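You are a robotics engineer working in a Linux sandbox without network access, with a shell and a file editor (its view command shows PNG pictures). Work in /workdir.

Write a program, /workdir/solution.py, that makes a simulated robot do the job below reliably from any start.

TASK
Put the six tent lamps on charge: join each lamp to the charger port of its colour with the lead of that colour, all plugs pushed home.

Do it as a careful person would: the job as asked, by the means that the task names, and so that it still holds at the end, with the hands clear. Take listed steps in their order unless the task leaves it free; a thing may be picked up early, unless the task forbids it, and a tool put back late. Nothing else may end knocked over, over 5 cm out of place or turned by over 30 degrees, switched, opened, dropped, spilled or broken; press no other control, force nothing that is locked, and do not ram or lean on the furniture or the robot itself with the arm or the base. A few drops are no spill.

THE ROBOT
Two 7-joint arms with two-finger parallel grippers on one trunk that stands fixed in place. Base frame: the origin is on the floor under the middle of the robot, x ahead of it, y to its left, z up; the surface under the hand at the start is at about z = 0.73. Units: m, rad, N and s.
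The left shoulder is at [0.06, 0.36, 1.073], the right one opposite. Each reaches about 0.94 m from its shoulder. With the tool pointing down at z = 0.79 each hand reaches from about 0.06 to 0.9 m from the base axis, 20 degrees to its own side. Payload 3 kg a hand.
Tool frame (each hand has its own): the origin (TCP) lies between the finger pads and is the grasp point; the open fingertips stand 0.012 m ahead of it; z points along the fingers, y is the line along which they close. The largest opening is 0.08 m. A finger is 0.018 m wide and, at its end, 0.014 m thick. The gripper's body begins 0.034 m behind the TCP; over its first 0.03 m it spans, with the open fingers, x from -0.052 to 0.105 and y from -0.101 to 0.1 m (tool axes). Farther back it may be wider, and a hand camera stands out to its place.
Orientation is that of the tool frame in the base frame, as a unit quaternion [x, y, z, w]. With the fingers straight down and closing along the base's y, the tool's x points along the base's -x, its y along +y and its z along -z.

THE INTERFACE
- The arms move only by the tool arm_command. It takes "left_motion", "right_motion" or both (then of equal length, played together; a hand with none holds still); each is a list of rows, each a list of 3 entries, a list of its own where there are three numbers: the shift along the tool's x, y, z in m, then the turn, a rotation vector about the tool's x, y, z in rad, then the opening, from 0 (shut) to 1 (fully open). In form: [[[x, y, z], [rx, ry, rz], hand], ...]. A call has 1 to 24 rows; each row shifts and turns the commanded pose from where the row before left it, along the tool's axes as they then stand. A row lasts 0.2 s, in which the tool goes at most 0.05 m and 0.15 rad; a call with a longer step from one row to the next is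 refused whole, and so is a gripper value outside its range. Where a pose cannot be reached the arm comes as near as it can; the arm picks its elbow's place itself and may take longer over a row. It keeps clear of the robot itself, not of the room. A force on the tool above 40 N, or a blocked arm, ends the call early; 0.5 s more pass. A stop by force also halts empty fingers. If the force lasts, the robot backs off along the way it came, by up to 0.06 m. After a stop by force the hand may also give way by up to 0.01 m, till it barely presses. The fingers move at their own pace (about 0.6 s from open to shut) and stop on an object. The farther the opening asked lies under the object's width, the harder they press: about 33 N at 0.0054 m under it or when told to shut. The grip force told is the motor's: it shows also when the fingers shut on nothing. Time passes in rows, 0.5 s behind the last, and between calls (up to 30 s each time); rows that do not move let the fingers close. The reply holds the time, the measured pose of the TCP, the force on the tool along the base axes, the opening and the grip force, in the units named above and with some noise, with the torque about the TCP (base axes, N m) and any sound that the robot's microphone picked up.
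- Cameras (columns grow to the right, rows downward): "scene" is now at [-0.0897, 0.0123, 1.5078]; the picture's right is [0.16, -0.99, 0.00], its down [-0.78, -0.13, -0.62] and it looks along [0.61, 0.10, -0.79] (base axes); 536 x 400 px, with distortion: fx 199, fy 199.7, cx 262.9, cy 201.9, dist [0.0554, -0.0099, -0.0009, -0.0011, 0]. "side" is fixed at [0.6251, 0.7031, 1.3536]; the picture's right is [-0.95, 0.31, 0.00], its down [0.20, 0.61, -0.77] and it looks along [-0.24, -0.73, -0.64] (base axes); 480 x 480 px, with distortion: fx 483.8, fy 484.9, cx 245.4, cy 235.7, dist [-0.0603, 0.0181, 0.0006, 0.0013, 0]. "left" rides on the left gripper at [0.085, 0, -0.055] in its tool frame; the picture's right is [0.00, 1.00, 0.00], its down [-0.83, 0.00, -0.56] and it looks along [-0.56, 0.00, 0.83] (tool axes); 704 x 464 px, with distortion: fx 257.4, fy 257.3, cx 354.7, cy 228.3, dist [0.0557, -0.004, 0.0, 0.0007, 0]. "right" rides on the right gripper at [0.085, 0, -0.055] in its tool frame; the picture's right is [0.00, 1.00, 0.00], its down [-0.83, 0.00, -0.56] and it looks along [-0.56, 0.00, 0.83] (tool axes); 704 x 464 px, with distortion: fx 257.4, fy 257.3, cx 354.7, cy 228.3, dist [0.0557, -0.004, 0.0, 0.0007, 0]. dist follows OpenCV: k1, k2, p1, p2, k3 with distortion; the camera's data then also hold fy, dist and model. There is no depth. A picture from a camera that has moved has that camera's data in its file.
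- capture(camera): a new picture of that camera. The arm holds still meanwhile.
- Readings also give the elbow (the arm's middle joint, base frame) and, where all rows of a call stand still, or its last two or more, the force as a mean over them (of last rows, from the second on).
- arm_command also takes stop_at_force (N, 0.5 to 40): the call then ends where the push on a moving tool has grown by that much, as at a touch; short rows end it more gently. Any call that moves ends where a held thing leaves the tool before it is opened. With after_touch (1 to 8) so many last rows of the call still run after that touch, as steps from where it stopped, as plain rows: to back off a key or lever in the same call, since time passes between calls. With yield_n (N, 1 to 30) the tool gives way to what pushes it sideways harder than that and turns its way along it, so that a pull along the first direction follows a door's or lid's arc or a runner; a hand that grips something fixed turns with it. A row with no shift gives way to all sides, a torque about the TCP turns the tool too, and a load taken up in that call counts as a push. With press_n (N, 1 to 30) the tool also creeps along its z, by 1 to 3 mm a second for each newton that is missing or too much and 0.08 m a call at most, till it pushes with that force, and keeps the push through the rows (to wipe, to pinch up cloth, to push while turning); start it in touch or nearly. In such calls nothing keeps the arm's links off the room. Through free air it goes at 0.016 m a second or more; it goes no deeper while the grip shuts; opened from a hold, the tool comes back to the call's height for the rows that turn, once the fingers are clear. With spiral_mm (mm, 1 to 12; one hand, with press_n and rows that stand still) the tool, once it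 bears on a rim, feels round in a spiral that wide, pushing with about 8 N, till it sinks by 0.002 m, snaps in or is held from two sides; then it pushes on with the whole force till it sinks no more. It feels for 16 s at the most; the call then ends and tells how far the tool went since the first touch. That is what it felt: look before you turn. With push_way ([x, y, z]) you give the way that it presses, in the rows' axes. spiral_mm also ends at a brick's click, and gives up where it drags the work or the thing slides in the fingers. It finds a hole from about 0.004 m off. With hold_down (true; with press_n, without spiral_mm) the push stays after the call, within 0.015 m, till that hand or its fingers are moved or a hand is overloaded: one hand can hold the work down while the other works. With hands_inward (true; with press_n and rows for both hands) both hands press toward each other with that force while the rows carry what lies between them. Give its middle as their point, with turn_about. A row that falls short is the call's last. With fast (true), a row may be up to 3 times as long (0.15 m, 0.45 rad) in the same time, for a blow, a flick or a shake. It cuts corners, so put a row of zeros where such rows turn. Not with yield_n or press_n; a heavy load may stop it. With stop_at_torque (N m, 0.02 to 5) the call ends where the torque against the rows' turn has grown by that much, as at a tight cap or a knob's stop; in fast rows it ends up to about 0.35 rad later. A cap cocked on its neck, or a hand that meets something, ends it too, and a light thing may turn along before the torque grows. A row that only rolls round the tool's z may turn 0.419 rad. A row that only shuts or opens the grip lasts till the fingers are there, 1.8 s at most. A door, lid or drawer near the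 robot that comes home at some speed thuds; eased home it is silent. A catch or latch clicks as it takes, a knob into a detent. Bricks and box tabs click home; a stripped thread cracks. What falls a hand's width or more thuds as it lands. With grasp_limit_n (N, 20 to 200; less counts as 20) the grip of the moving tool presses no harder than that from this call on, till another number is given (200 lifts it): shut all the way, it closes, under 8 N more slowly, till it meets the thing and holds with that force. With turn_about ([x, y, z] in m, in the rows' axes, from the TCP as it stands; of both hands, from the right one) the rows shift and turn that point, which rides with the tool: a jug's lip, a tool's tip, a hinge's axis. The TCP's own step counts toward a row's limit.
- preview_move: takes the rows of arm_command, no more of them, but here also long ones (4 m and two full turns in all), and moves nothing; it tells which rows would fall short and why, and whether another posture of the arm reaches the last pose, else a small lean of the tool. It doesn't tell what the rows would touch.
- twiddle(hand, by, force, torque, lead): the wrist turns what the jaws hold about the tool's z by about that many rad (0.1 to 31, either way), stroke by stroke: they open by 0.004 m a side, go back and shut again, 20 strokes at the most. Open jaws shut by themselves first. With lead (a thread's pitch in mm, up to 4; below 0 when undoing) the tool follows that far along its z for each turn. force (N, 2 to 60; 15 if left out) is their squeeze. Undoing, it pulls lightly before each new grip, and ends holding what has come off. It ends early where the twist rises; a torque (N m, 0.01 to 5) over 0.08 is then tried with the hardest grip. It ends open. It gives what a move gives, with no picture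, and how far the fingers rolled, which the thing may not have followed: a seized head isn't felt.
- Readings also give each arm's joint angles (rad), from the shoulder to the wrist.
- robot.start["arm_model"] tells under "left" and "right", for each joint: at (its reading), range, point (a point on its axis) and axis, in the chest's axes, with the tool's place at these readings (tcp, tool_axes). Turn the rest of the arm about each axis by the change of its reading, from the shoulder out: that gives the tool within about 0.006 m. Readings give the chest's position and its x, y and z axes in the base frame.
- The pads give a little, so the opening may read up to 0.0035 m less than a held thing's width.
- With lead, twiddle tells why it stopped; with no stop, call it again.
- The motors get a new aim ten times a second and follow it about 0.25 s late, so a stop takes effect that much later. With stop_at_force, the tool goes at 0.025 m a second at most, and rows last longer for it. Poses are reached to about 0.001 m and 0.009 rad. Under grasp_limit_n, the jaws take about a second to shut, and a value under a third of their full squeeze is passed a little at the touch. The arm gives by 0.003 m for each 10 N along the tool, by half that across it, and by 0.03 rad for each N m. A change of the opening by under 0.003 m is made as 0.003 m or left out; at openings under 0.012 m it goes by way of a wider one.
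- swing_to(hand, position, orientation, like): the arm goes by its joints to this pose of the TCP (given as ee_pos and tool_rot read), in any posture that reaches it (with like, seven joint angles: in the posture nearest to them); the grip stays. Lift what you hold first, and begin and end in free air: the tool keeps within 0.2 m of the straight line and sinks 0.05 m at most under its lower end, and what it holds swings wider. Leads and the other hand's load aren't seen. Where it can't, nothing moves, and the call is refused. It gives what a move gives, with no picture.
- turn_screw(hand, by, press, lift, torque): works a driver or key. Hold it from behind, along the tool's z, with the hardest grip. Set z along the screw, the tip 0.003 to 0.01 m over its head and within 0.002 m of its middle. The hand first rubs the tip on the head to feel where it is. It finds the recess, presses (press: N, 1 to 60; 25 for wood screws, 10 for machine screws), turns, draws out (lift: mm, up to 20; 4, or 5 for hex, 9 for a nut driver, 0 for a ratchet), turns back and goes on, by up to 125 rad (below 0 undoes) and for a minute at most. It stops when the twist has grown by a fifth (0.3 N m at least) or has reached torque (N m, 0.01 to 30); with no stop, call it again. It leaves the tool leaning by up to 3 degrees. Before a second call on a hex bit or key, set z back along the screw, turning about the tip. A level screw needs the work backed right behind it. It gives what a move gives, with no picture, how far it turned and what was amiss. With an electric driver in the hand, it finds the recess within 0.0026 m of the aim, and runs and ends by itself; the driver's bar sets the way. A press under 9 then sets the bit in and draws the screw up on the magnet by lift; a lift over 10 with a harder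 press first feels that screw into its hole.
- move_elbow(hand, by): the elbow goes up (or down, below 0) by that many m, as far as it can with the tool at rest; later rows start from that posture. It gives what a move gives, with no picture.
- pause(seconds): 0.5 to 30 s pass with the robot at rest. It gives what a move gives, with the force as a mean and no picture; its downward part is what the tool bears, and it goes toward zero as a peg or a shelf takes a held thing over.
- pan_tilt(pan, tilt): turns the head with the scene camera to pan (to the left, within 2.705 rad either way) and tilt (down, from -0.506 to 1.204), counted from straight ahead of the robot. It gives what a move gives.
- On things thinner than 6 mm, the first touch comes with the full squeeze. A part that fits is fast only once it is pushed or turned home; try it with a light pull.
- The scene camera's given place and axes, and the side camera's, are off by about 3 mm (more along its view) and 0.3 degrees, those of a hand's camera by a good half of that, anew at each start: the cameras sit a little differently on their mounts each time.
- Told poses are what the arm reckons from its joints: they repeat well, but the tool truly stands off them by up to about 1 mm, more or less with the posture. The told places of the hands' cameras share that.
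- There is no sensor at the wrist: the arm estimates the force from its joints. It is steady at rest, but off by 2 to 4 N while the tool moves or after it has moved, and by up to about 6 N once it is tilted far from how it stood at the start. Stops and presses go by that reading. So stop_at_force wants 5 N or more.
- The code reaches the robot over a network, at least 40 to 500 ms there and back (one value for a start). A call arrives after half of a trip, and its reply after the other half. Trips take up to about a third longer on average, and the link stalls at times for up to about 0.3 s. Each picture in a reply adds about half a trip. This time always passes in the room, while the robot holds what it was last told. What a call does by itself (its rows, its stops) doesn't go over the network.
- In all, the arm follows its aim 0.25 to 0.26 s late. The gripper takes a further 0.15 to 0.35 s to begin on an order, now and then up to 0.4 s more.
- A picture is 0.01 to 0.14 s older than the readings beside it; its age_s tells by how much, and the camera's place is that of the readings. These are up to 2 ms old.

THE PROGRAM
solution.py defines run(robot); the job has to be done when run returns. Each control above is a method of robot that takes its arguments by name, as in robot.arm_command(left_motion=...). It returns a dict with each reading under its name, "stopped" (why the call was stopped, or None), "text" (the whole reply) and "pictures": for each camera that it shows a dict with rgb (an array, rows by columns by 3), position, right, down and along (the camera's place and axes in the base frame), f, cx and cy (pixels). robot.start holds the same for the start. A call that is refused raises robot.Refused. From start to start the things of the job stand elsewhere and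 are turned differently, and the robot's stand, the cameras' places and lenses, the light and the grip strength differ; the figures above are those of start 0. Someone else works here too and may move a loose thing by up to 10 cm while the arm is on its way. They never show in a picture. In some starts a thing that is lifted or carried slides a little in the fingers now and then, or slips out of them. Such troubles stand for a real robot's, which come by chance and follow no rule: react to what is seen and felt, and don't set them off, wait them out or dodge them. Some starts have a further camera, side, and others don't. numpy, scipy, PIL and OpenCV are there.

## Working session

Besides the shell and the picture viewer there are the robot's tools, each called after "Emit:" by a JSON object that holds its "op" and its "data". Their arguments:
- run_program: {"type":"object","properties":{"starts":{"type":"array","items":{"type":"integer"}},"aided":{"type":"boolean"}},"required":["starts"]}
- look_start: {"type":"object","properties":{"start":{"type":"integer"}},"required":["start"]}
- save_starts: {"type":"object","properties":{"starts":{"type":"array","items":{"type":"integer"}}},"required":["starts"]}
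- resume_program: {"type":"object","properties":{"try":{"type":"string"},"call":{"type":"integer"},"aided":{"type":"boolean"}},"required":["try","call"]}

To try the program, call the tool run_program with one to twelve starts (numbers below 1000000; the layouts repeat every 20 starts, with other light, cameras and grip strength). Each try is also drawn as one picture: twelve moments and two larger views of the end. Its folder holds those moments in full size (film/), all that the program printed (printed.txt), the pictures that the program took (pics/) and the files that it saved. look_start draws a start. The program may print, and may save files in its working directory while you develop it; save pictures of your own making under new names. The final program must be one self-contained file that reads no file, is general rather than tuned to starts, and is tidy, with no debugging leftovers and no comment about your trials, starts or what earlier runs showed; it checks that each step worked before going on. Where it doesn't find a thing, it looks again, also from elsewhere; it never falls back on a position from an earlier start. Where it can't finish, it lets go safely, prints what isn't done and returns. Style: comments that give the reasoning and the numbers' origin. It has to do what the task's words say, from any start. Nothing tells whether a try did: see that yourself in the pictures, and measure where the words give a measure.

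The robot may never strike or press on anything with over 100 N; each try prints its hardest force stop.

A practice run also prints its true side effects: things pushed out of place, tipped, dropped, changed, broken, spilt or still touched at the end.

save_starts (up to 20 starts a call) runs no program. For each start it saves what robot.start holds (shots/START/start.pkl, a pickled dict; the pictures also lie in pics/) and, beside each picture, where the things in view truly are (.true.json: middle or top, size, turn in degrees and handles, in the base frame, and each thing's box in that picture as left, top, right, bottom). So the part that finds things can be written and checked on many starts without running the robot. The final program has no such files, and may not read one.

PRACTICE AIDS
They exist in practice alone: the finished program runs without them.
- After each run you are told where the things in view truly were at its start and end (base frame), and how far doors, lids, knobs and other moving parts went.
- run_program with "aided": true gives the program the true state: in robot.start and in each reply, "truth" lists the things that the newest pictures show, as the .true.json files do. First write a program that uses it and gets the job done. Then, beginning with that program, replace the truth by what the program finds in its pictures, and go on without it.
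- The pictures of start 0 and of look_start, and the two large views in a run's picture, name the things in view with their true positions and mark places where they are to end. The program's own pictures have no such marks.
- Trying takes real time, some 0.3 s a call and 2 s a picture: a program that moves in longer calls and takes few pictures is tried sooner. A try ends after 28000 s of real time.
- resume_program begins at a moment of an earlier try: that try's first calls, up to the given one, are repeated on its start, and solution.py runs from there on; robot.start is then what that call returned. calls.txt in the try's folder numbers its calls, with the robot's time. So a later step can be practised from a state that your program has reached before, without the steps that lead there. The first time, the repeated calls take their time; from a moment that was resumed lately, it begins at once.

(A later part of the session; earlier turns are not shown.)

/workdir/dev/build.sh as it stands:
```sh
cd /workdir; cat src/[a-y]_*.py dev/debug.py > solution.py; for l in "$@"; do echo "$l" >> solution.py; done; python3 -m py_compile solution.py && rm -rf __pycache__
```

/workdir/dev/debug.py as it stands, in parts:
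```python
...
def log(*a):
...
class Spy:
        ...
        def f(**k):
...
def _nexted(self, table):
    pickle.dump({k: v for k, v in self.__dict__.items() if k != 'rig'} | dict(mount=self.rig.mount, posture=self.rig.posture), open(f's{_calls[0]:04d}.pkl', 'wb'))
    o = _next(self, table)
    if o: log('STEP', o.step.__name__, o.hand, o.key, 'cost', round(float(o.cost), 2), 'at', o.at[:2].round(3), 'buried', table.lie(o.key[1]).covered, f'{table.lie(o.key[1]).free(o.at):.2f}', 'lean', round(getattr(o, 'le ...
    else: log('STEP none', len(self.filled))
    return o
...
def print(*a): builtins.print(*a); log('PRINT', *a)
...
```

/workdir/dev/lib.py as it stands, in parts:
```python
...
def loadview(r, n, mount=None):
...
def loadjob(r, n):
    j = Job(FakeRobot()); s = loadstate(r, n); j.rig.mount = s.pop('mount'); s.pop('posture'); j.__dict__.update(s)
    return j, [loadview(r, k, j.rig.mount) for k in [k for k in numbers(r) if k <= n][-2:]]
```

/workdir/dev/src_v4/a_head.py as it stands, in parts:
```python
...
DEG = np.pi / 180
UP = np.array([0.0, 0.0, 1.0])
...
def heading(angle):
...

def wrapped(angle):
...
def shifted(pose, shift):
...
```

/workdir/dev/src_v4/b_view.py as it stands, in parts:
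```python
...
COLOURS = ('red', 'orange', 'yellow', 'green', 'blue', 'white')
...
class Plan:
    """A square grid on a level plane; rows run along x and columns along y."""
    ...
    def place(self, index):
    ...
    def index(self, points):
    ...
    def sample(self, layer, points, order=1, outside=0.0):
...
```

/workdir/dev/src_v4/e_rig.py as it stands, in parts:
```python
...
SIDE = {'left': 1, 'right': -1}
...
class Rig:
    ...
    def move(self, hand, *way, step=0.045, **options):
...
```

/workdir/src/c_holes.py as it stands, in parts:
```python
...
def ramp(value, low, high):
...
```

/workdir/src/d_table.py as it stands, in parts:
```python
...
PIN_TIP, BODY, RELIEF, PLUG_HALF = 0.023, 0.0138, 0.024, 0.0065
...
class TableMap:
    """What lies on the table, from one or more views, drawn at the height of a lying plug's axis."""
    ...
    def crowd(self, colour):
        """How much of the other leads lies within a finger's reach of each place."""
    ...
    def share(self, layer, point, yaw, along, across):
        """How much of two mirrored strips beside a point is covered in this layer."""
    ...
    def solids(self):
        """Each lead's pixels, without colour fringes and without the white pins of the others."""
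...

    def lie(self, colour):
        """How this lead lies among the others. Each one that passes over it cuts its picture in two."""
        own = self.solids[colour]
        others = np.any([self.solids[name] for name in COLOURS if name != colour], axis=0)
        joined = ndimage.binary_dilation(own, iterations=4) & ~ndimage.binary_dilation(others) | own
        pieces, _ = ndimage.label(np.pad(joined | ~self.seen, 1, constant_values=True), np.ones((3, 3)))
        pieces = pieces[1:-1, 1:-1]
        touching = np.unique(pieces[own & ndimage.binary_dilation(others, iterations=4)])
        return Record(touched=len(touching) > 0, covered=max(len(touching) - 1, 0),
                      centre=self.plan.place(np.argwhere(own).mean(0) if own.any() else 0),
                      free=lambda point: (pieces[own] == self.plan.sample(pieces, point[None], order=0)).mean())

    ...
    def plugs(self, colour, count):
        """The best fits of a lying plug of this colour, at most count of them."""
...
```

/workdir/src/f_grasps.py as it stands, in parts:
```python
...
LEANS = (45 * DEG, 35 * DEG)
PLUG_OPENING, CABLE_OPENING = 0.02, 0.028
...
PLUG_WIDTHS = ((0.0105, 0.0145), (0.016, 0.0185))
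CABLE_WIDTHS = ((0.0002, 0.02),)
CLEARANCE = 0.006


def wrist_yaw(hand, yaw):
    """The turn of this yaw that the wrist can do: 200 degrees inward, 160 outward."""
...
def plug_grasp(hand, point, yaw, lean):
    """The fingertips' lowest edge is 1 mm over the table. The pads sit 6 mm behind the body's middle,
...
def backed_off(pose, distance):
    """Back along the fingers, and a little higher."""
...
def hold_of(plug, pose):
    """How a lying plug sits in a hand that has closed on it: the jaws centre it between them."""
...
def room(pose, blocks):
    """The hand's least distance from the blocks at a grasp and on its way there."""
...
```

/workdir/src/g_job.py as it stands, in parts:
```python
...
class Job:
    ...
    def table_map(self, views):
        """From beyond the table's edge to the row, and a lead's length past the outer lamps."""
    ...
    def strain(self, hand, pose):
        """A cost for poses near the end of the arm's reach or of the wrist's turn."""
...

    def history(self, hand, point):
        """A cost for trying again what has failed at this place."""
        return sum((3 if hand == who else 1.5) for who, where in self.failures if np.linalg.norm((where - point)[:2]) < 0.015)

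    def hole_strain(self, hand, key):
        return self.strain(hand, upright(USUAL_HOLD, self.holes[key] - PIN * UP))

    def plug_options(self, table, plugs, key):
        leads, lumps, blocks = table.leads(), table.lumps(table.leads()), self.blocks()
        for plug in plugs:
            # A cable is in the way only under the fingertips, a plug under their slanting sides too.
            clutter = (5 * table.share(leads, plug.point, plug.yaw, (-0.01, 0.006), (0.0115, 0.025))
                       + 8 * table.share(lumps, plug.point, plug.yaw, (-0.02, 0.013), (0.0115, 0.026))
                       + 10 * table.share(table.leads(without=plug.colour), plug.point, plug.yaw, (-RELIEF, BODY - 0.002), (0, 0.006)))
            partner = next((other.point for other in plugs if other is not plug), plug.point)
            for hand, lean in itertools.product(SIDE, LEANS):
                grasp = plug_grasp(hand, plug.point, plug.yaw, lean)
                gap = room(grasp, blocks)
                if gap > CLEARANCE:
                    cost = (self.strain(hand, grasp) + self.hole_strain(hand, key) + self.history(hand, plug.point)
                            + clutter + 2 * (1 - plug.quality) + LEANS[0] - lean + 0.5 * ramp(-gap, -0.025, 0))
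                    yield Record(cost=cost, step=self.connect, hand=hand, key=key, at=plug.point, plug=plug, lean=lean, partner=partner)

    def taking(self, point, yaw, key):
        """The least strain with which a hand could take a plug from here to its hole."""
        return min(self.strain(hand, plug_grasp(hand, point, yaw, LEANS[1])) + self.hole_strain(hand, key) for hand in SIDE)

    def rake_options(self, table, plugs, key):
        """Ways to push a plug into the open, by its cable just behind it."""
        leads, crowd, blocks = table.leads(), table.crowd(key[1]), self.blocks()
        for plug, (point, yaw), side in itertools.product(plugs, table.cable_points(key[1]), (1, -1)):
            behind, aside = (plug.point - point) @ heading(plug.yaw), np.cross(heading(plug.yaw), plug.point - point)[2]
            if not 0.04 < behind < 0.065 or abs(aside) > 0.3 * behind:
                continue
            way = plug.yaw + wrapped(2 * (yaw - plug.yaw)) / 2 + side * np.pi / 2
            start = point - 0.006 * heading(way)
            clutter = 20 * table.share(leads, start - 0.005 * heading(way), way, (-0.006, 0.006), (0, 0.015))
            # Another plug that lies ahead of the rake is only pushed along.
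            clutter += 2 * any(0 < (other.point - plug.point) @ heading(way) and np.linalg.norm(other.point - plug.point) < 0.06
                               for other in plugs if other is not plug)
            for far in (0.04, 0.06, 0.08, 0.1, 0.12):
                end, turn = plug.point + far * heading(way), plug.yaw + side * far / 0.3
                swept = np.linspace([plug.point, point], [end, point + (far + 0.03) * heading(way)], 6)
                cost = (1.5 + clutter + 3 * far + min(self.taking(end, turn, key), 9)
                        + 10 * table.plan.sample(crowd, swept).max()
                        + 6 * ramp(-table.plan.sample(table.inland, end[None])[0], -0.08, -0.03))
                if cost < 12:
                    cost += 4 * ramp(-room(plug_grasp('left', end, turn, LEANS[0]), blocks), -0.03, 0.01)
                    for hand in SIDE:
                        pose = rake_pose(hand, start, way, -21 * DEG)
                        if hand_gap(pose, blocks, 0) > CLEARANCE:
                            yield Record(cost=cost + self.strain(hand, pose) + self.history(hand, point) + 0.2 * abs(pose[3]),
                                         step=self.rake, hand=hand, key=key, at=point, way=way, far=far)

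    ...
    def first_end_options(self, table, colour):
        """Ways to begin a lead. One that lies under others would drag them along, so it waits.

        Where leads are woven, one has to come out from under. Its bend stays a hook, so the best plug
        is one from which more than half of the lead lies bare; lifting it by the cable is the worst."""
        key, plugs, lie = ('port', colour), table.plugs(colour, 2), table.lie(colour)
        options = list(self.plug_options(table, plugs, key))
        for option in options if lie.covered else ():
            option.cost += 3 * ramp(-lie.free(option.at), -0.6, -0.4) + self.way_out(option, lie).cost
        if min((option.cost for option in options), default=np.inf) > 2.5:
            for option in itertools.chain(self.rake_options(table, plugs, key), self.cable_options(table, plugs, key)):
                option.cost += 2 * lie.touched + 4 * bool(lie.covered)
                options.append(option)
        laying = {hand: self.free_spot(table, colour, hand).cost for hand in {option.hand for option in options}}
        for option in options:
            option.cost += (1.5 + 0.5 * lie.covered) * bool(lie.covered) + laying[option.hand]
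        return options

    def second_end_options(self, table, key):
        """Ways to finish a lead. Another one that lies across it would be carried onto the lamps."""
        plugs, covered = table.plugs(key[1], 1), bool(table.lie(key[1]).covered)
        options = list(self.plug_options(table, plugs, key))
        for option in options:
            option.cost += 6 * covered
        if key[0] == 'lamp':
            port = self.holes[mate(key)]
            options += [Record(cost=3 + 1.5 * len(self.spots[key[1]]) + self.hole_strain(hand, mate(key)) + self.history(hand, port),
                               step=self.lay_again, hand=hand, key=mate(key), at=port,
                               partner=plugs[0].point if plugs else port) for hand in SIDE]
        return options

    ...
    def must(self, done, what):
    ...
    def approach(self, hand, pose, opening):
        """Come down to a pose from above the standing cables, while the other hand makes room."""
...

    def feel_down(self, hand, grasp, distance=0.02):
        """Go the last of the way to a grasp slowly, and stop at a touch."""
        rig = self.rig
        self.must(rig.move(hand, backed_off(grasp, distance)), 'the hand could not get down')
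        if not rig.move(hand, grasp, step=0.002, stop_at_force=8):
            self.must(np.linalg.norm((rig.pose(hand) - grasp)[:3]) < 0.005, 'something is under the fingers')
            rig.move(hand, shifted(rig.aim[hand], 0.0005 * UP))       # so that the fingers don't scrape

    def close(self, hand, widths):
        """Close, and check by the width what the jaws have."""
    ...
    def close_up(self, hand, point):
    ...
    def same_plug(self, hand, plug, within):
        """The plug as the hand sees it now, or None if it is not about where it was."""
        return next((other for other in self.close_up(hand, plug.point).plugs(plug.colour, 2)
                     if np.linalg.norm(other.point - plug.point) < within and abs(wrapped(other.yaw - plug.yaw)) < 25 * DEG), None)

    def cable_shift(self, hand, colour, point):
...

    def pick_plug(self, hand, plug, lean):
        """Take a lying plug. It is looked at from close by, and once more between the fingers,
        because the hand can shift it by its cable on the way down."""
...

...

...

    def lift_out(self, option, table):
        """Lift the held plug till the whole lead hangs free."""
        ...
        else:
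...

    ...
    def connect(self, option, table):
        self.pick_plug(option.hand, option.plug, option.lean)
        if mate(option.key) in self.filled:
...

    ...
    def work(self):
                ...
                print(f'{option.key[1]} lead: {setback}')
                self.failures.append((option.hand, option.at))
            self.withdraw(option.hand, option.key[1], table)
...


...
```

View /workdir/dev/a.png

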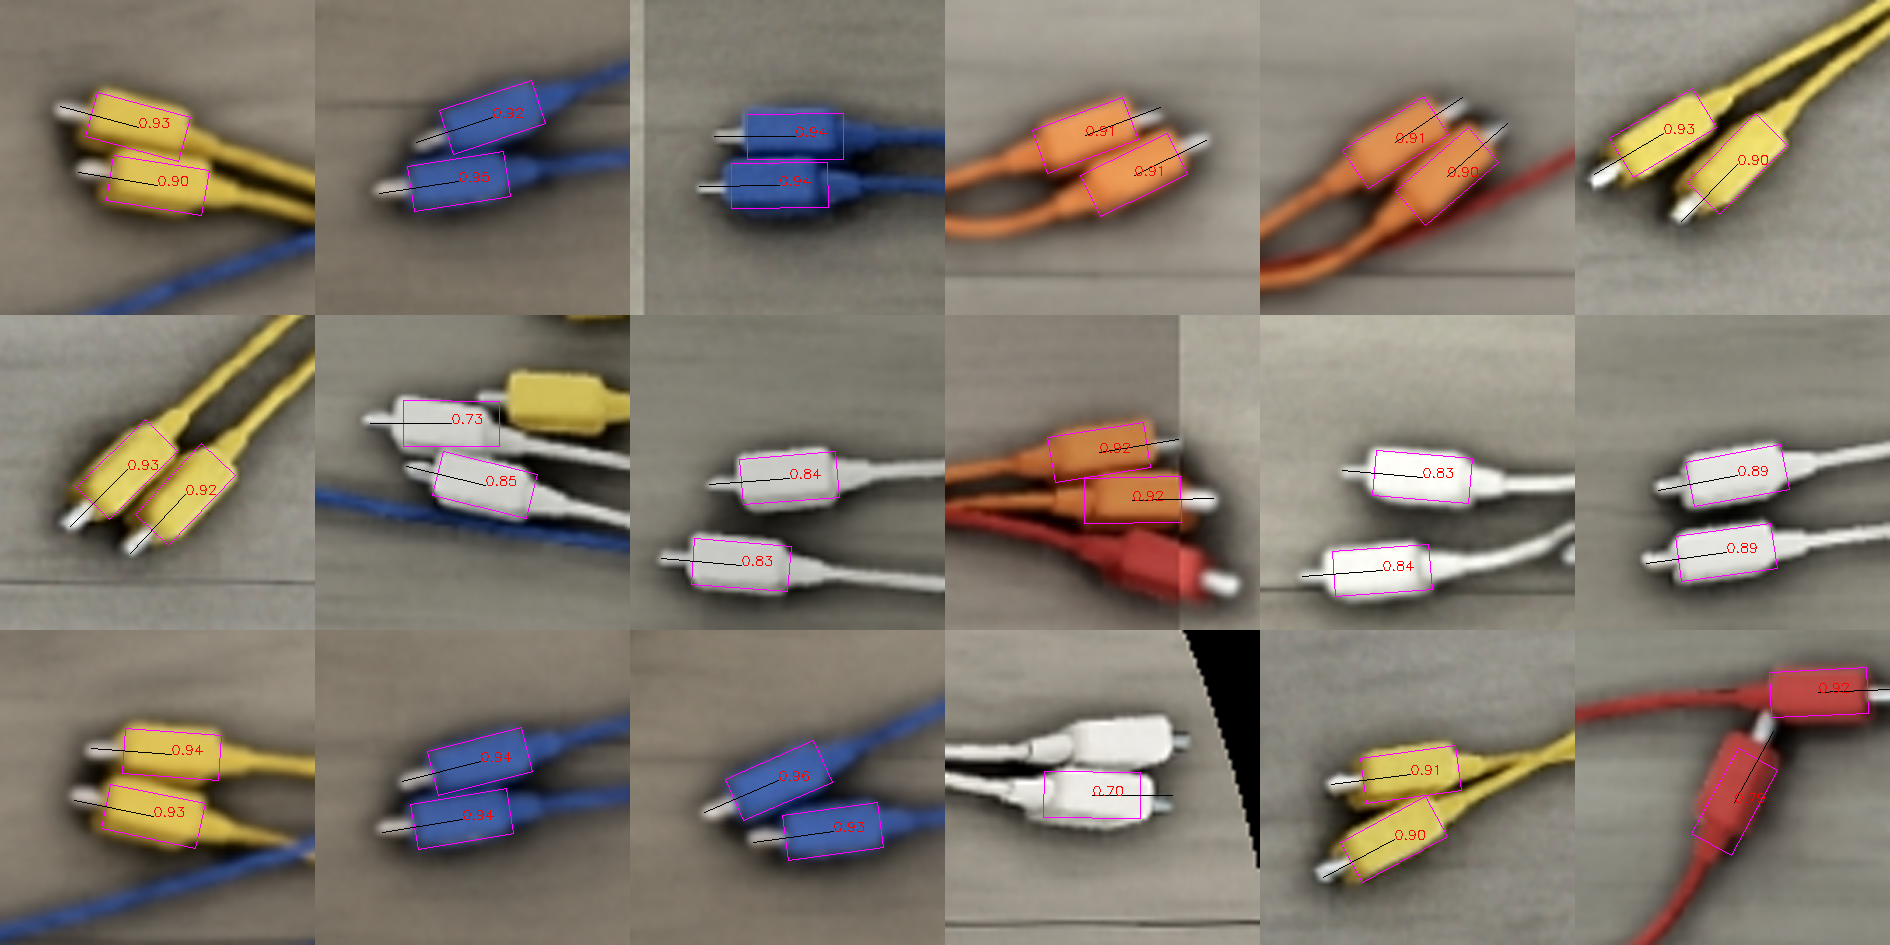

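```bash
cd /workdir/dev && cat > t35.py <<'E'
from lib import *
import re
Q=[]
for d in sorted(glob.glob('/workdir/runs/02[256]_*'))[int(sys.argv[1])::2]:
    r=d.split('/')[-1]; L=open(d+'/log.txt').read().split('\n')
    for i,l in enumerate(L):
        if l.startswith('STEP connect') and ('white' in l or hash(l)%5==0):
            n=int(l.split()[-1]); c=l.split("'")[3]; x,y=map(float,re.search(r'at \[\s*(\S+)\s+(\S+?)\s*\]',l).groups())
            j,v=loadjob(r,n); t=j.table_map(v); P=[p for p in t.plugs(c,2) if np.hypot(p.point[0]-x,p.point[1]-y)<0.003]
            old=[(int(L[k-1].split()[-1]),L[k]) for k in range(i,min(i+12,len(L))) if L[k].startswith('same_plug')][:2]
            if not P: print('MISS',r,n,c,old); continue
            p=P[0]; new=[]
            for m,_ in old:
                o=[o for o in TableMap([loadview(r,m)],j.blocks(),j.outline,Plan(p.point-0.06,p.point+0.06,0.0005)).plugs(c,2) if np.linalg.norm(o.point-p.point)<0.02]
                new.append(f'{((o[0].point-p.point)[:2]*1000).round(1)} {wrapped(o[0].yaw-p.yaw)/DEG:.0f} q{o[0].quality:.2f}' if o else 'NONE'); p=o[0] if o else p
            print(r,n,c,f'{p.quality:.2f}',f'{P[0].quality:.2f}',[o[10:] for _,o in old],new,flush=True)
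E
(OMP_NUM_THREADS=1 python3 t35.py 0 > t35a.txt 2>&1 &) ; (OMP_NUM_THREADS=1 python3 t35.py 1 > t35b.txt 2>&1 &) ; sleep 3
cd /workdir && python3 - <<'E'
def sub(f, a, b, n=1):
    s=open(f).read(); assert s.count(a)==n, (f,a,s.count(a)); open(f,'w').write(s.replace(a,b))
g='src/g_job.py'; fg='src/f_grasps.py'
sub(fg,"CLEARANCE = 0.006\n","""CLEARANCE = 0.006
# How far ahead of a grasp the fingers come down clear of the pin of a plug that lies beside it.
RUN_UP = 0.042
""")
s=open(g).read(); i=s.index('    def history('); k=s.index('    def hole_strain(')
s=s[:i]+'''    def history(self, hand, key, point):
        """A cost for trying again what has failed with this lead at this place."""
        return sum(3 if hand == failed.hand else 1.5 for failed in self.failures
                   if failed.key[1] == key[1] and np.linalg.norm((failed.at - point)[:2]) < 0.015)

'''+s[k:]
i=s.index('    def plug_options('); k=s.index('    def taking(')
s=s[:i]+'''    def plug_options(self, table, plugs, key):
        """Ways to take a plug: straight down on it, or along the table from in front of its pin,
        which pushes a neighbouring plug back out of the way."""
        leads, blocks = table.leads(), self.blocks()
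        lumps = table.lumps(leads)
        cables = leads * (cv2.dilate(lumps, np.ones((5, 5), np.uint8)) < 0.3)
        for plug, run_up in itertools.product(plugs, (0, RUN_UP)):
            landing = plug.point + run_up * heading(plug.yaw)
            # A cable is in the way only under the fingertips, a plug under their slanting sides too.
            clutter = (5 * table.share(leads, landing, plug.yaw, (-0.01, 0.006), (0.0115, 0.025))
                       + 8 * table.share(lumps, landing, plug.yaw, (-0.02, 0.013), (0.0115, 0.026))
                       + 10 * table.share(table.leads(without=plug.colour), plug.point, plug.yaw, (-RELIEF, BODY - 0.002), (0, 0.006)))
            if run_up:
                clutter += 0.7 + 10 * table.share(cables, plug.point, plug.yaw, (-0.01, run_up), (0.008, 0.025))
            partner = next((other.point for other in plugs if other is not plug), plug.point)
            for hand, lean in itertools.product(SIDE, LEANS):
                grasps = [plug_grasp(hand, point, plug.yaw, lean) for point in (plug.point, landing)]
                gap = min(room(grasp, blocks) for grasp in grasps)
                if gap > CLEARANCE:
                    cost = (max(self.strain(hand, grasp) for grasp in grasps) + self.hole_strain(hand, key) + self.history(hand, key, landing)
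                            + clutter + 2 * (1 - plug.quality) + LEANS[0] - lean + 0.5 * ramp(-gap, -0.025, 0))
                    yield Record(cost=cost, step=self.connect, hand=hand, key=key, at=landing, plug=plug, lean=lean,
                                 run_up=run_up, partner=partner)

'''+s[k:]
open(g,'w').write(s)
sub(g,"self.history(hand, point)","self.history(hand, key, point)",2)
sub(g,"self.history(hand, port)","self.history(hand, key, port)")
sub(g,"self.failures.append((option.hand, option.at))","self.failures.append(option)")
sub(g,"lie.free(option.at)","lie.free(option.plug.point)")
sub(g,'''        leads, crowd, blocks = table.leads(), table.crowd(key[1]), self.blocks()
''','''        leads, blocks = table.leads(), self.blocks()
        others = ndimage.binary_dilation(table.others(key[1]), iterations=8).astype(np.float32)
''')
sub(g,'''            # Another plug that lies ahead of the rake is only pushed along.
            clutter += 2 * any(0 < (other.point - plug.point) @ heading(way) and np.linalg.norm(other.point - plug.point) < 0.06
                               for other in plugs if other is not plug)
''','')
sub(g,'''                swept = np.linspace([plug.point, point], [end, point + (far + 0.03) * heading(way)], 6)
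                cost = (1.5 + clutter + 3 * far + min(self.taking(end, turn, key), 9)
                        + 10 * table.plan.sample(crowd, swept).max()
''','''                # The leg swings about the lead's bend, and would shove along whatever lies in its way.
                pin, bend = plug.point + PIN_TIP * heading(plug.yaw), plug.point - 0.2 * heading(plug.yaw)
                swept = np.linspace(np.linspace(pin, pin + (far + 0.015) * heading(way), 12), bend, 20)[:15]
                shoved = table.plan.sample(others, swept).max() + any(
                    0 < (other.point - plug.point) @ heading(way) and np.linalg.norm(other.point - plug.point) < far + 0.04
                    for other in plugs if other is not plug)
                cost = (1.5 + clutter + 3 * far + min(self.taking(end, turn, key), 9) + 4 * shoved
''')
d='src/d_table.py'
sub(d,'''    def lie(self, colour):
''','''    def others(self, colour):
        return np.any([self.solids[name] for name in COLOURS if name != colour], axis=0)

    def lie(self, colour):
''')
sub(d,'''        own = self.solids[colour]
        others = np.any([self.solids[name] for name in COLOURS if name != colour], axis=0)
''','''        own, others = self.solids[colour], self.others(colour)
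''')
sub(g,'''    def feel_down(self, hand, grasp, distance=0.02):
        """Go the last of the way to a grasp slowly, and stop at a touch."""
        rig = self.rig
        self.must(rig.move(hand, backed_off(grasp, distance)), 'the hand could not get down')
        if not rig.move(hand, grasp, step=0.002, stop_at_force=8):
            self.must(np.linalg.norm((rig.pose(hand) - grasp)[:3]) < 0.005, 'something is under the fingers')
            rig.move(hand, shifted(rig.aim[hand], 0.0005 * UP))       # so that the fingers don't scrape
''','''    def feel_to(self, hand, grasp):
        """Go the last of the way to a grasp slowly, and stop at a touch."""
        rig = self.rig
        if not rig.move(hand, grasp, step=0.002, stop_at_force=8):
            self.must(np.linalg.norm((rig.pose(hand) - grasp)[:3]) < 0.005, 'something is under the fingers')
            rig.move(hand, shifted(rig.aim[hand], 0.0005 * UP))       # so that the fingers don't scrape

    def feel_down(self, hand, grasp, distance=0.02):
        self.must(self.rig.move(hand, backed_off(grasp, distance)), 'the hand could not get down')
        self.feel_to(hand, grasp)
''')
s=open(g).read(); i=s.index('    def pick_plug('); k=s.index('    def lift_out(')
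s=s[:i]+'''    def pick_plug(self, option):
        """Take a lying plug. It is looked at from close by, and once more between the fingers,
        because the hand can shift it by its cable on the way there."""
        rig, hand, plug = self.rig, option.hand, option.plug

        def grasp(ahead=0.0):
            pose = plug_grasp(hand, plug.point + ahead * heading(plug.yaw), plug.yaw, option.lean)
            pose[3] = rig.aim[hand][3] + wrapped(pose[3] - rig.aim[hand][3])
            return pose

        self.approach(hand, backed_off(plug_grasp(hand, plug.point, plug.yaw, option.lean), 0.065), PLUG_OPENING)
        plug = self.same_plug(hand, plug, 0.012)
        self.must(plug, 'the plug is not where it was')
        self.feel_down(hand, grasp(option.run_up))
        if option.run_up:
            self.feel_to(hand, shifted(grasp(), 0.0005 * UP))
        for _ in range(2):
            before, now = plug, self.same_plug(hand, plug, 0.03 if option.run_up else 0.02)
            if now and now.quality > 0.82:        # in the fingers' shadow a poor fit misleads
                plug = now
            if np.linalg.norm(plug.point - before.point) < 0.0025:
                break
            if option.run_up:
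                self.feel_to(hand, shifted(grasp(), 0.0005 * UP))
            else:
                rig.move(hand, shifted(rig.aim[hand], 0.004 * UP))
                self.feel_down(hand, grasp(), 0.005)
        self.close(hand, PLUG_WIDTHS)
        self.hold = hold_of(plug, rig.pose(hand))

'''+s[k:]
open(g,'w').write(s)
sub(g,"self.pick_plug(option.hand, option.plug, option.lean)","self.pick_plug(option)")
sub(g,'''        return next((other for other in self.close_up(hand, plug.point).plugs(plug.colour, 2)
                     if np.linalg.norm(other.point - plug.point) < within and abs(wrapped(other.yaw - plug.yaw)) < 25 * DEG), None)
''','''        seen = [other for other in self.close_up(hand, plug.point).plugs(plug.colour, 2)
                if np.linalg.norm(other.point - plug.point) < within and abs(wrapped(other.yaw - plug.yaw)) < 25 * DEG
                and abs((other.point - plug.point) @ heading(plug.yaw + np.pi / 2)) < 0.01]
        return min(seen, key=lambda other: np.linalg.norm(other.point - plug.point), default=None)
''')
s=open('dev/debug.py').read()
s=s.replace("{k: v for k, v in self.__dict__.items() if k != 'rig'} | dict(","{k: v for k, v in self.__dict__.items() if k != 'rig'} | dict(failures=[Record(hand=f.hand, key=f.key, at=f.at) for f in self.failures], ")
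s=s.replace("table.lie(o.key[1]).free(o.at)","table.lie(o.key[1]).free(o.plug.point if hasattr(o, \"plug\") else o.at)").replace("if hasattr(o, 'far') else [])","if hasattr(o, 'far') else ['SLIDE'] if getattr(o, 'run_up', 0) else [])")
open('dev/debug.py','w').write(s)
s=open('dev/lib.py').read()
s=s.replace("j.__dict__.update(s)\n","j.__dict__.update(s); j.failures = [f for f in j.failures if not isinstance(f, tuple)]; j.spots = {c: [p for p in v if isinstance(p, Record)] for c, v in j.spots.items()}\n")
open('dev/lib.py','w').write(s)
E
sleep 420; cat dev/t35a.txt dev/t35b.txt | cut -c1-170 | awk '{print}' | head -130
```

```text
022_start32 148 white 0.79 0.83 ['[ 0.6 -0.4] 1 q0.91', '[-0.2 -3.7] 0 q0.77'] ['[ 0.2 -0. ] 1 q0.92', '[ 0.3 -2.7] 1 q0.79']
022_start32 188 white 0.76 0.86 ['[0.9 0.4] 3 q0.83', '[-1.3 -0.9] 0 q0.76'] ['[ 0.  -0.2] 2 q0.89', '[-0.3 -0.2] 1 q0.76']
022_start32 246 yellow 0.91 0.92 ['[0.5 1.5] 1 q0.91', '[-0.2  0.4] -0 q0.92'] ['[ 0.8 -1.4] 5 q0.92', '[0.7 2.1] -2 q0.91']
022_start34 12 green 0.93 0.94 ['[1.9 0.7] -1 q0.97', '[ 0.7 -0.7] -1 q0.94'] ['[1.9 0.8] -0 q0.96', '[ 0.7 -0.2] -1 q0.93']
022_start34 44 green 0.92 0.96 ['[1.2 0.5] 0 q0.97', '[1.3 0.3] -0 q0.92'] ['[1.2 0.5] 0 q0.97', '[0.7 0.5] -0 q0.92']
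022_start34 236 blue 0.93 0.95 ['[1.9 0.1] 2 q0.96', '[1.3 0.8] -1 q0.92'] ['[1.8 0.1] 1 q0.97', '[0.9 0.6] -0 q0.93']
022_start34 279 white 0.83 0.75 ['[1.6 1.5] -1 q0.89', '[-0.5 -0.7] 1 q0.84'] ['[0.9 1. ] -1 q0.89', '[0.4 0.3] 1 q0.83']
022_start34 318 white 0.80 0.85 ['[1.2 0.9] -1 q0.90', '[-0.2  0.6] 1 q0.79'] ['[0.6 0.8] -0 q0.91', '[0.7 0.5] 1 q0.80']
022_start36 102 white 0.77 0.85 ['[ 1.1 -0.3] 2 q0.90', '[-0.3 -0.7] -1 q0.80'] ['[1.1 0.1] 2 q0.91', '[0.1 0.8] -179 q0.77']
022_start36 133 white 0.65 0.84 ['[ 0.  -0.3] 1 q0.91', 'NONE'] ['[-0.5 -0.5] 1 q0.91', '[0.2 0.2] -0 q0.65']
022_start36 311 orange 0.92 0.94 ['[-0.4  0.3] -1 q0.95', '[0.9 0.2] -0 q0.91'] ['[-0.4  0.3] -1 q0.95', '[0.8 0.2] -1 q0.92']
022_start36 387 red 0.89 0.95 ['[ 0.7 -0.5] 1 q0.96', '[ 0.  -0.7] 2 q0.89'] ['[ 0.8 -0.5] 1 q0.96', '[ 0.1 -0.6] 1 q0.89']
022_start38 12 white 0.76 0.78 ['[2.9 0.2] 2 q0.92', '[ 0.1 -1.3] 1 q0.76'] ['[3.  0.2] 2 q0.91', '[-0.2  0.5] -179 q0.76']
022_start38 45 white 0.78 0.80 ['[1.5 1.3] -0 q0.92', '[-1.   0.5] 1 q0.76'] ['[1.1 1.4] -1 q0.92', '[0. 0.] 1 q0.78']
022_start38 73 yellow 0.95 0.94 ['[ 2.6 -1. ] 1 q0.93', '[ 0.  -0.3] -0 q0.95'] ['[ 3.5 -0.3] 1 q0.93', '[0.1 0.2] -0 q0.95']
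022_start38 148 blue 0.93 0.94 ['[ 2.6 -0.3] 3 q0.94', '[0.2 0.6] 0 q0.93'] ['[ 2.3 -0.4] 2 q0.96', '[0.5 0.6] 1 q0.93']
022_start41 12 white 0.87 0.85 ['[ 0.7 -1.7] 1 q0.94', '[ 0.1 -0.5] -0 q0.86'] ['[ 0.7 -1.8] 1 q0.94', '[0.1 0.5] -0 q0.87']
022_start41 44 white 0.82 0.83 ['[0.6 0.7] 0 q0.92', 'NONE'] ['[0.1 0.7] 0 q0.92', '[0.4 0.4] -0 q0.82']
022_start41 70 yellow 0.91 0.96 ['[ 0.6 -0.8] 1 q0.92', '[-1.1  0.6] -1 q0.91'] ['[ 1.1 -0.6] 1 q0.93', '[-0.6  0.8] 0 q0.91']
022_start47 193 green 0.90 0.93 ['[0.7 0.5] 2 q0.97', '[ 0.2 -0. ] 1 q0.91'] ['[0.7 0.5] 2 q0.97', '[0.8 0.2] 1 q0.90']
022_start47 220 white 0.71 0.88 ['[ 0.8 -1.4] 2 q0.88', 'NONE'] ['[ 0.8 -1.5] 3 q0.89', '[0.6 0.5] 180 q0.71']
022_start47 251 white 0.76 0.89 ['[-0.4 -0.4] -0 q0.91', '[-3.1 -0.7] 2 q0.75'] ['[-0.5 -0.6] 0 q0.92', '[-0.   0.1] -1 q0.76']
022_start47 353 blue 0.93 0.92 ['[2.2 0.4] -4 q0.95', '[0.1 1.3] 1 q0.92'] ['[2.2 0.1] -4 q0.95', '[0.2 0.7] 0 q0.93']
025_start40 161 orange 0.90 0.92 ['[0.2 0.1] -0 q0.96', '[1.8 1.7] -1 q0.87'] ['[-0.1  1.1] -1 q0.95', '[-0.4  1. ] -2 q0.90']
025_start40 206 red 0.93 0.95 ['[0.  0.5] -1 q0.96', '[0.7 0.1] -0 q0.93'] ['[0.  0.5] -1 q0.96', '[0.6 0.2] -0 q0.93']
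025_start40 264 white 0.70 0.81 ['[ 0.2 -0.7] 0 q0.91', 'NONE'] ['[ 0.1 -2.2] 0 q0.91', '[0.1 0.1] -2 q0.70']
025_start40 295 white 0.81 0.78 ['[0.2 0.6] -0 q0.89', '[-1.9 -0.4] -1 q0.81'] ['[ 0.  -0.1] -1 q0.93', '[-1.  -0.5] 1 q0.81']
025_start44 218 yellow 0.87 0.94 ['[-0.3 -0.5] 1 q0.93', '[1.2 1.1] 3 q0.83'] ['[-1.8 -0.6] -2 q0.95', '[0.8 0.2] 3 q0.87']
025_start44 295 blue 0.88 0.85 ['[ 0.7 -1.9] -0 q0.94', '[1.  0.5] 2 q0.88'] ['[-0.7 -2.8] -4 q0.95', '[0.7 0.4] 1 q0.88']
025_start44 328 blue 0.90 0.95 ['[0.2 1.4] -1 q0.96', '[1.4 0.1] 0 q0.87'] ['[0.2 1.3] -1 q0.96', '[ 0.9 -0.1] -1 q0.90']
025_start44 374 white 0.91 0.85 ['[-0.  -0.6] 1 q0.91', '[-1.3 -4.1] -1 q0.61'] ['[-0.1 -0.9] 1 q0.91', 'NONE']
025_start44 405 white 0.90 0.69 ['[1.6 2.2] -8 q0.91', '[-4.3  1.8] -0 q0.58'] ['[-0.1  1.6] -1 q0.90', 'NONE']
025_start46 12 white 0.83 0.84 ['[ 1.5 -2. ] 3 q0.84', '[-0.1  0.5] -2 q0.83'] ['[ 1.3 -1.6] 1 q0.89', '[-0.2  0.7] 0 q0.83']
025_start46 44 white 0.77 0.86 ['[ 0.8 -0.9] -0 q0.92', 'NONE'] ['[ 0.4 -1.2] -1 q0.92', '[2.  2.5] 174 q0.77']
025_start46 181 green 0.81 0.92 ['[ 4.5 -0.1] 0 q0.96', '[-0.5 -0.1] 2 q0.82'] ['[ 4.4 -0.1] 1 q0.96', '[0.4 0.3] 0 q0.81']
025_start46 207 orange 0.94 0.96 ['[0.1 1.2] -1 q0.96', '[ 0.9 -0. ] -0 q0.94'] ['[0.1 1.3] -0 q0.95', '[ 0.8 -0.2] -0 q0.94']
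025_start50 103 orange 0.93 0.92 ['[-0.1  0. ] 0 q0.95', '[0.8 0.6] -0 q0.92'] ['[ 0.1 -1.3] 3 q0.95', '[0.8 0.5] -1 q0.93']
025_start50 198 blue 0.92 0.95 ['[ 0.5 -1.8] 2 q0.95', '[0.6 0.8] 0 q0.88'] ['[ 0.5 -1.8] 2 q0.95', '[-0.3  0.2] -1 q0.92']
025_start50 302 white 0.70 0.85 ['[ 2.2 -1.6] 1 q0.90', '[ 0.3 -2.3] 1 q0.70'] ['[ 3.  -2.7] 3 q0.88', '[ 0.6 -2.5] -1 q0.70']
025_start50 364 white 0.76 0.80 ['[-0.   1.9] 0 q0.91', '[-1.4  0.9] -0 q0.74'] ['[-0.3  2.1] 0 q0.91', '[0.4 0.1] -0 q0.76']
025_start50 410 yellow 0.92 0.94 ['[ 1.  -1.9] 1 q0.95', '[-0.2  0.4] 1 q0.89'] ['[ 0.9 -2. ] 1 q0.96', '[-0.3  0. ] 1 q0.92']
025_start57 43 green 0.91 0.93 ['[-0.7  0.7] -0 q0.94', '[-0.6  1. ] 2 q0.90'] ['[-0.5  0.8] -1 q0.94', '[0.1 0.6] 2 q0.91']
025_start57 70 white 0.76 0.87 ['[-0.4 -1.5] 1 q0.93', 'NONE'] ['[-0.3 -2.2] 1 q0.93', '[-0.   0.1] -0 q0.76']
025_start57 102 white 0.81 0.83 ['[-0.4 -0.3] 1 q0.91', '[-1.4 -0.2] 3 q0.82'] ['[-1.  -0.7] 2 q0.92', '[0.2 0.5] -179 q0.81']
025_start57 160 yellow 0.92 0.93 ['[-0.5  0.4] -0 q0.93', '[1.4 0.9] -0 q0.90'] ['[-0.5  0.5] -0 q0.92', '[-0.2  1.8] -3 q0.92']
025_start59 206 white 0.74 0.87 ['[ 0.6 -0.8] 4 q0.84', 'NONE'] ['[ 0.4 -0.8] 2 q0.90', '[-0.1 -1.3] 1 q0.74']
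025_start59 239 white 0.76 0.84 ['[ 0.1 -0.3] 1 q0.90', '[-0.4  0.4] 4 q0.77'] ['[-0.7 -0.8] 1 q0.92', '[2.2 1.5] -176 q0.76']
025_start59 285 yellow 0.94 0.95 ['[-0.3  0.4] -0 q0.92', '[0.3 0.7] -0 q0.94'] ['[-0.3  0.5] -2 q0.92', '[ 0.3 -0.3] 1 q0.94']
025_start59 447 blue 0.75 0.75 ['NONE'] ['NONE']
026_start44 70 orange 0.90 0.94 ['[1. 2.] -1 q0.95', '[ 0.8 -0.5] -2 q0.91'] ['[0.8 2.2] -0 q0.95', '[0.8 0.1] -2 q0.90']
026_start44 172 red 0.89 0.97 ['[-0.6  0.1] 1 q0.96', '[ 1.3 -0.2] 1 q0.88'] ['[-1.  -0.4] 1 q0.97', '[ 1.1 -0.5] 2 q0.89']
026_start44 333 white 0.88 0.75 ['[ 0.5 -1.1] 1 q0.87'] ['[ 1.1 -0. ] 4 q0.88']
026_start44 346 white 0.83 0.87 ['[ 0.2 -0.7] 2 q0.86'] ['[0.6 0.3] 4 q0.83']
026_start44 377 white 0.89 0.69 ['[ 1.1 -0.8] 3 q0.89', 'NONE'] ['[ 0.8 -0.9] 2 q0.89', 'NONE']
026_start44 410 white 0.78 0.83 ['[0.1 1.1] -2 q0.93', '[-3.5  0.3] 1 q0.75'] ['[0.2 0.9] -2 q0.93', '[0.1 0.2] 1 q0.78']
026_start50 44 green 0.80 0.95 ['[-0.2  0.6] 0 q0.97', '[0.4 1. ] -1 q0.79'] ['[-0.4  0.5] 0 q0.97', '[0.3 0.2] -1 q0.80']
026_start50 70 orange 0.95 0.92 ['[1.2 1.5] -1 q0.94', '[0.7 0.1] -0 q0.95'] ['[0.  1.7] 1 q0.94', '[0.6 0.1] -1 q0.95']
026_start50 199 white 0.78 0.87 ['[ 1.4 -0.7] 2 q0.89', '[-0.  -1.9] 0 q0.77'] ['[ 1.3 -0.6] 1 q0.89', '[-0.  -1.2] -1 q0.78']
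026_start50 231 white 0.74 0.72 ['[0.8 2.8] 0 q0.89', '[-2.4  0.6] -2 q0.72'] ['[0.3 2.8] 1 q0.89', '[ 0.5 -0.2] -1 q0.74']
026_start50 303 blue 0.86 0.96 ['[ 0.5 -1.2] 2 q0.96', '[-0.   1.1] -2 q0.85'] ['[ 0.4 -1.2] 2 q0.96', '[0.3 0.4] -2 q0.86']
026_start50 363 yellow 0.90 0.95 ['[2. 0.] -0 q0.96', '[-0.6 -0.8] -2 q0.93'] ['[2.  0.2] 1 q0.96', '[-0.8 -0.2] -0 q0.90']
026_start50 417 yellow 0.84 0.93 ['[ 0.3 -1.7] 1 q0.96', '[1.3 1.8] -1 q0.82'] ['[ 0.7 -2.8] 3 q0.96', '[0.6 0.7] -0 q0.84']
026_start52 155 green 0.90 0.93 ['[ 0.  -0.9] 2 q0.95', '[0.1 0. ] -0 q0.91'] ['[-0.3 -1. ] 2 q0.96', '[0.4 0.1] 0 q0.90']
026_start52 181 white 0.68 0.84 ['[1.2 1.5] 1 q0.91', '[ 0.1 -3.4] 1 q0.67'] ['[0.9 0.2] 1 q0.92', '[0.3 0.1] -178 q0.68']
026_start52 213 white 0.92 0.81 ['[-0.1  0.9] 1 q0.92', '[-4.6 -0.4] 1 q0.59'] ['[-0.   0.7] 1 q0.92', 'NONE']
026_start55 12 orange 0.84 0.95 ['[0.6 1.7] -0 q0.95', '[1. 2.] -1 q0.79'] ['[0.5 2.1] -0 q0.95', '[0.6 0.1] -0 q0.84']
026_start55 100 orange 0.86 0.93 ['[0.7 0.1] -1 q0.91', '[-0.4  0.6] -2 q0.87'] ['[ 0.4 -0.1] -0 q0.93', '[-0.2  0.7] -3 q0.86']
026_start55 186 white 0.92 0.82 ['[-0.1 -1.6] 2 q0.92', '[ 0.1 -3.8] -1 q0.62'] ['[ 0.  -2.5] 1 q0.92', 'NONE']
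026_start55 218 white 0.68 0.87 ['[-0.   0.6] 1 q0.90', 'NONE'] ['[-1.   0.6] 1 q0.90', '[0.4 0.3] -0 q0.68']
026_start55 359 red 0.88 0.95 ['[0.3 1.9] -1 q0.96', '[1.2 0.6] -2 q0.88'] ['[0.1 2.2] -1 q0.96', '[1.3 0.4] -2 q0.88']
026_start55 468 blue 0.89 0.96 ['[0.2 0.6] -1 q0.96', '[1.5 0.6] 0 q0.88'] ['[0.1 0.6] -1 q0.96', '[0.9 0.8] -0 q0.89']
026_start57 43 green 0.93 0.93 ['[-0.9  0.5] -0 q0.94', '[0.1 0.4] -0 q0.92'] ['[-0.7  0.5] -1 q0.94', '[0.  0.4] -1 q0.93']
026_start57 69 white 0.73 0.85 ['[-0.7 -1.4] 1 q0.92', 'NONE'] ['[-0.3 -1.5] 2 q0.90', '[-0.3 -2.4] -1 q0.73']
026_start57 101 white 0.76 0.85 ['[-0.   0.3] 2 q0.85', 'NONE'] ['[-0.8 -0.3] 1 q0.90', '[0.6 0.3] -177 q0.76']
026_start57 229 blue 0.94 0.96 ['[0.2 1.3] -1 q0.96', '[0.6 0.3] -0 q0.94'] ['[0.2 1.3] -0 q0.96', '[0.5 0.3] -1 q0.94']
026_start57 288 orange 0.94 0.94 [] []
026_start57 323 red 0.94 0.94 ['[1.5 2. ] -1 q0.95'] ['[0.5 2.6] 0 q0.94']
026_start59 175 red 0.94 0.96 ['[-0.4  1.3] 1 q0.95', '[0.9 0.8] -1 q0.93'] ['[-0.2  0.4] 3 q0.93', '[-0.5  1.3] -2 q0.94']
026_start59 202 white 0.75 0.87 ['[ 0.5 -1. ] 3 q0.85', '[-0.4 -1.3] -0 q0.75'] ['[ 0.4 -1. ] 2 q0.90', '[0.2 0.4] -179 q0.75']
026_start59 235 white 0.71 0.87 ['[ 0.5 -0.1] 0 q0.90', 'NONE'] ['[-0.7 -1.1] 1 q0.91', '[0.6 0.3] -1 q0.71']
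MISS 026_start59 262 yellow [(264, 'same_plug NONE')]
MISS 026_start59 273 yellow [(275, 'same_plug NONE')]
022_start33 101 green 0.93 0.95 ['[0.3 0.9] 0 q0.96', '[ 1.1 -0.1] -0 q0.93'] ['[0.4 0.9] 0 q0.96', '[ 1.1 -0.1] -0 q0.93']
022_start33 201 red 0.89 0.96 ['[1.7 1.9] -0 q0.96', '[ 0.5 -0.1] 0 q0.91'] ['[1.7 1.8] -1 q0.96', '[0.6 0.8] 0 q0.89']
022_start33 331 white 0.89 0.92 ['[2.3 1.7] 1 q0.90', '[0.6 0.1] 0 q0.85'] ['[1.7 1.2] 0 q0.93', '[-0.1 -0.5] 0 q0.89']
022_start33 363 white 0.77 0.81 ['[0.6 1.3] -2 q0.93', 'NONE'] ['[2.  1.7] -1 q0.90', '[0.3 0.5] -0 q0.77']
022_start35 43 orange 0.94 0.95 ['[-0.9  0.8] 4 q0.94'] ['[-0.5  1.6] 2 q0.94']
022_start35 185 white 0.69 0.80 ['[ 1.8 -1.7] 1 q0.92', '[ 0.6 -2.8] 0 q0.69'] ['[ 1.6 -2.5] 2 q0.92', '[0.5 0.1] -3 q0.69']
022_start35 217 white 0.90 0.82 ['[ 0.1 -0.4] 0 q0.91', 'NONE'] ['[-0.  -0.2] 0 q0.90', 'NONE']
022_start37 12 green 0.93 0.94 ['[0.6 1.3] -1 q0.96', '[ 0.  -0.1] 0 q0.93'] ['[0.6 1.4] -1 q0.96', '[ 0.  -0.1] -0 q0.93']
022_start37 43 green 0.92 0.92 ['[ 0.1 -0.3] -1 q0.94', '[ 0.8 -0. ] 2 q0.92'] ['[-0.4 -0.4] -0 q0.95', '[1.5 0.1] 2 q0.92']
022_start37 69 white 0.73 0.87 ['[-1.4  0.1] -0 q0.92', 'NONE'] ['[-1.5  0.2] 0 q0.92', '[0.2 0.6] 179 q0.73']
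022_start37 101 white 0.72 0.85 ['[-0.5 -0.5] 0 q0.92', '[-4.4  0.1] 0 q0.69'] ['[-0.7 -0.6] 1 q0.91', '[-2.2  0.6] -0 q0.72']
022_start37 128 yellow 0.92 0.95 ['[-1.2 -0.8] 1 q0.94', '[1.  0.5] 3 q0.88'] ['[-0.4 -0.6] 1 q0.94', '[ 0.9 -0.3] 2 q0.92']
022_start37 343 orange 0.92 0.96 ['[0.5 1.5] 1 q0.96', '[ 1.5 -0.7] -0 q0.92'] ['[0.6 1.4] 1 q0.96', '[ 1.4 -0.6] -0 q0.92']
022_start37 471 red 0.94 0.97 ['[-1.   1.2] 1 q0.96', '[0.2 0.1] -0 q0.94'] ['[-1.3  0.9] 0 q0.96', '[0.5 0.4] 0 q0.94']
022_start39 70 orange 0.94 0.93 ['[2.3 1.3] -2 q0.95', '[-0.1 -0.4] 0 q0.95'] ['[1.5 1.8] 0 q0.95', '[-0.   0.1] -1 q0.94']
022_start39 221 white 0.81 0.88 ['[ 0.2 -0.9] 2 q0.87', 'NONE'] ['[ 0.5 -0.6] 2 q0.89', '[-0.9 -0.5] 179 q0.81']
022_start39 253 white 0.79 0.87 ['[-0.3 -0.9] 1 q0.92', 'NONE'] ['[-0.3 -0.7] 1 q0.92', '[0.1 0.4] 1 q0.79']
022_start39 280 yellow 0.90 0.93 ['[0.  1.3] -0 q0.91'] ['[-0.6  1.1] -0 q0.90']
022_start42 12 white 0.88 0.92 ['[ 0.1 -1.8] 0 q0.93', '[ 0.  -0.2] -0 q0.89'] ['[ 0.2 -2. ] 0 q0.93', '[-0.1  0.3] -1 q0.88']
022_start42 45 white 0.83 0.93 ['[0.1 1.8] 1 q0.95', '[-2.4  1.3] 2 q0.83'] ['[-0.1  1.9] 2 q0.93', '[-0.5  0. ] 1 q0.83']
022_start42 76 yellow 0.87 0.93 ['[-1. -2.] 1 q0.93', '[ 1.1 -0.1] 2 q0.89'] ['[ 0.1 -1.6] 4 q0.91', '[0.1 0.2] -2 q0.87']
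022_start42 198 orange 0.94 0.92 ['[-0.6  0.2] -0 q0.93', '[0.6 0.5] 1 q0.91'] ['[-0.8  1.7] -3 q0.93', '[-0.   0.3] -0 q0.94']
022_start42 242 green 0.92 0.82 ['[ 2.7 -0.1] 2 q0.73', 'NONE'] ['[ 2.6 -0.5] 2 q0.91', '[ 1.3 13.9] 5 q0.92']
022_start48 219 red 0.92 0.94 ['[-0.5  0. ] 1 q0.88', '[-1.6  0.8] 3 q0.93'] ['[-0.  -2.5] 6 q0.93', '[-1.7  2.7] -2 q0.92']
022_start48 247 yellow 0.93 0.94 ['[ 1.1 -1.3] 1 q0.94', '[-0.6 -0.1] -1 q0.93'] ['[ 2.  -1.4] 3 q0.94', '[-0.5  0.2] -1 q0.93']
022_start48 307 white 0.76 0.86 ['[ 1.5 -0.5] 0 q0.90', 'NONE'] ['[ 1.  -0.1] -0 q0.90', '[ 0.3 -0.5] -0 q0.76']
022_start48 340 white 0.65 0.84 ['[-0.8  0.2] 1 q0.87', '[-5.  1.] 1 q0.62'] ['[-1.6  0.4] 0 q0.88', '[0. 0.] 1 q0.65']
025_start43 104 orange 0.85 0.92 ['[-0.7 -0.6] 1 q0.96', '[-0.5  1.6] -2 q0.83'] ['[-0.6 -2. ] 3 q0.96', '[-1.1  0.9] -2 q0.85']
025_start43 276 white 0.67 0.83 ['[ 0.1 -1.7] 2 q0.86', '[-0.3 -0.8] -2 q0.70'] ['[ 0.7 -1. ] 2 q0.87', '[-1.1 -2.5] -0 q0.67']
025_start43 308 white 0.70 0.76 ['[-0.8  1.6] -1 q0.89', 'NONE'] ['[-0.7  1.5] -1 q0.89', '[-0.2  0.8] 1 q0.70']
025_start45 43 orange 0.84 0.93 ['[-0.2 -0.7] 0 q0.96', '[1.3 1.9] -1 q0.80'] ['[-0.3  0.3] -2 q0.96', '[-0.1  1.7] -2 q0.84']
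025_start45 276 white 0.91 0.81 ['[ 1.7 -0.1] -0 q0.91'] ['[ 1.8 -0.2] -1 q0.91']
025_start45 289 white 0.77 0.81 ['[1.7 0.8] -0 q0.78', '[2.4 4.9] 1 q0.73'] ['[1.3 0.8] 0 q0.77', '[0.8 1. ] 1 q0.77']
025_start45 334 white 0.92 0.83 ['[0.6 1. ] 1 q0.84', '[-3.9  0.4] 2 q0.61'] ['[-0.4  0.6] -0 q0.92', 'NONE']
025_start49 131 white 0.90 0.71 ['[ 0.4 -1.2] -0 q0.90', '[-0.2 -3.8] 2 q0.62'] ['[-0.  -1.2] 1 q0.90', 'NONE']
025_start49 163 white 0.65 0.77 ['[ 0.9 -0.2] -2 q0.93', '[-4.6  3.2] -1 q0.61'] ['[0.3 0. ] -2 q0.92', '[-0.2  0.4] 1 q0.65']
025_start53 116 orange 0.94 0.95 ['[0.5 1.8] -1 q0.96', '[ 0.4 -0.4] -0 q0.94'] ['[0.5 2.1] -1 q0.95', '[ 0.4 -0.3] 0 q0.94']
025_start53 329 blue 0.91 0.96 ['[ 1.9 -2.3] 0 q0.93', '[-0.2 -0. ] -1 q0.89'] ['[ 1.7 -2.2] -1 q0.96', '[-0.4  0.4] -2 q0.91']
025_start53 361 blue 0.87 0.95 ['[ 1.1 -0.5] 1 q0.96', '[-0.   1.1] -1 q0.87'] ['[ 1.  -0.4] 1 q0.96', '[-0.1  1. ] -2 q0.87']
025_start53 407 white 0.84 0.93 ['[ 3.5 -2.3] 1 q0.91', '[-0.5 -0.3] -0 q0.85'] ['[ 3.3 -2.7] -0 q0.92', '[-0. -0.] 1 q0.84']
025_start53 439 white 0.78 0.89 ['[ 0.8 -0.2] 3 q0.83', '[-2.3 -0.7] -0 q0.80'] ['[ 1.6 -0. ] 2 q0.87', '[-1.4  0.6] 1 q0.78']
025_start58 12 white 0.78 0.81 ['[ 2.6 -0.6] 2 q0.92', 'NONE'] ['[ 2.5 -0.6] 3 q0.87', '[-1.1  0.3] -2 q0.78']
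025_start58 45 white 0.73 0.79 ['[0.6 0.7] -3 q0.92', 'NONE'] ['[0.4 0.5] -1 q0.91', '[0.2 0.6] -0 q0.73']
025_start58 149 blue 0.90 0.97 ['[ 0.6 -0.4] 1 q0.96', '[-0.7 -0.6] -1 q0.92'] ['[ 0.6 -0.4] 1 q0.96', '[-0.2 -0.3] 0 q0.90']
025_start58 209 green 0.91 0.94 ['[-0.3  1.2] -1 q0.96', '[ 0.1 -0.3] 1 q0.91'] ['[-0.3  1.2] -1 q0.96', '[-0.1 -0. ] 1 q0.91']
025_start62 12 white 0.78 0.92 ['[ 0.7 -1. ] -0 q0.93', '[-0.3 -1.2] 1 q0.79'] ['[ 0.3 -0.1] -1 q0.93', '[ 0.2 -2.4] 1 q0.78']
025_start62 44 white 0.89 0.91 ['[0.  1.6] 5 q0.87', '[-0.8  0.3] 1 q0.88'] ['[0.  1.7] 5 q0.87', '[ 0.1 -0.2] 1 q0.89']
025_start62 408 green 0.89 0.96 ['[0.7 0.6] 0 q0.97', '[0.9 0.5] -2 q0.88'] ['[0.6 0.6] 0 q0.97', '[0.4 0.5] -1 q0.89']
```

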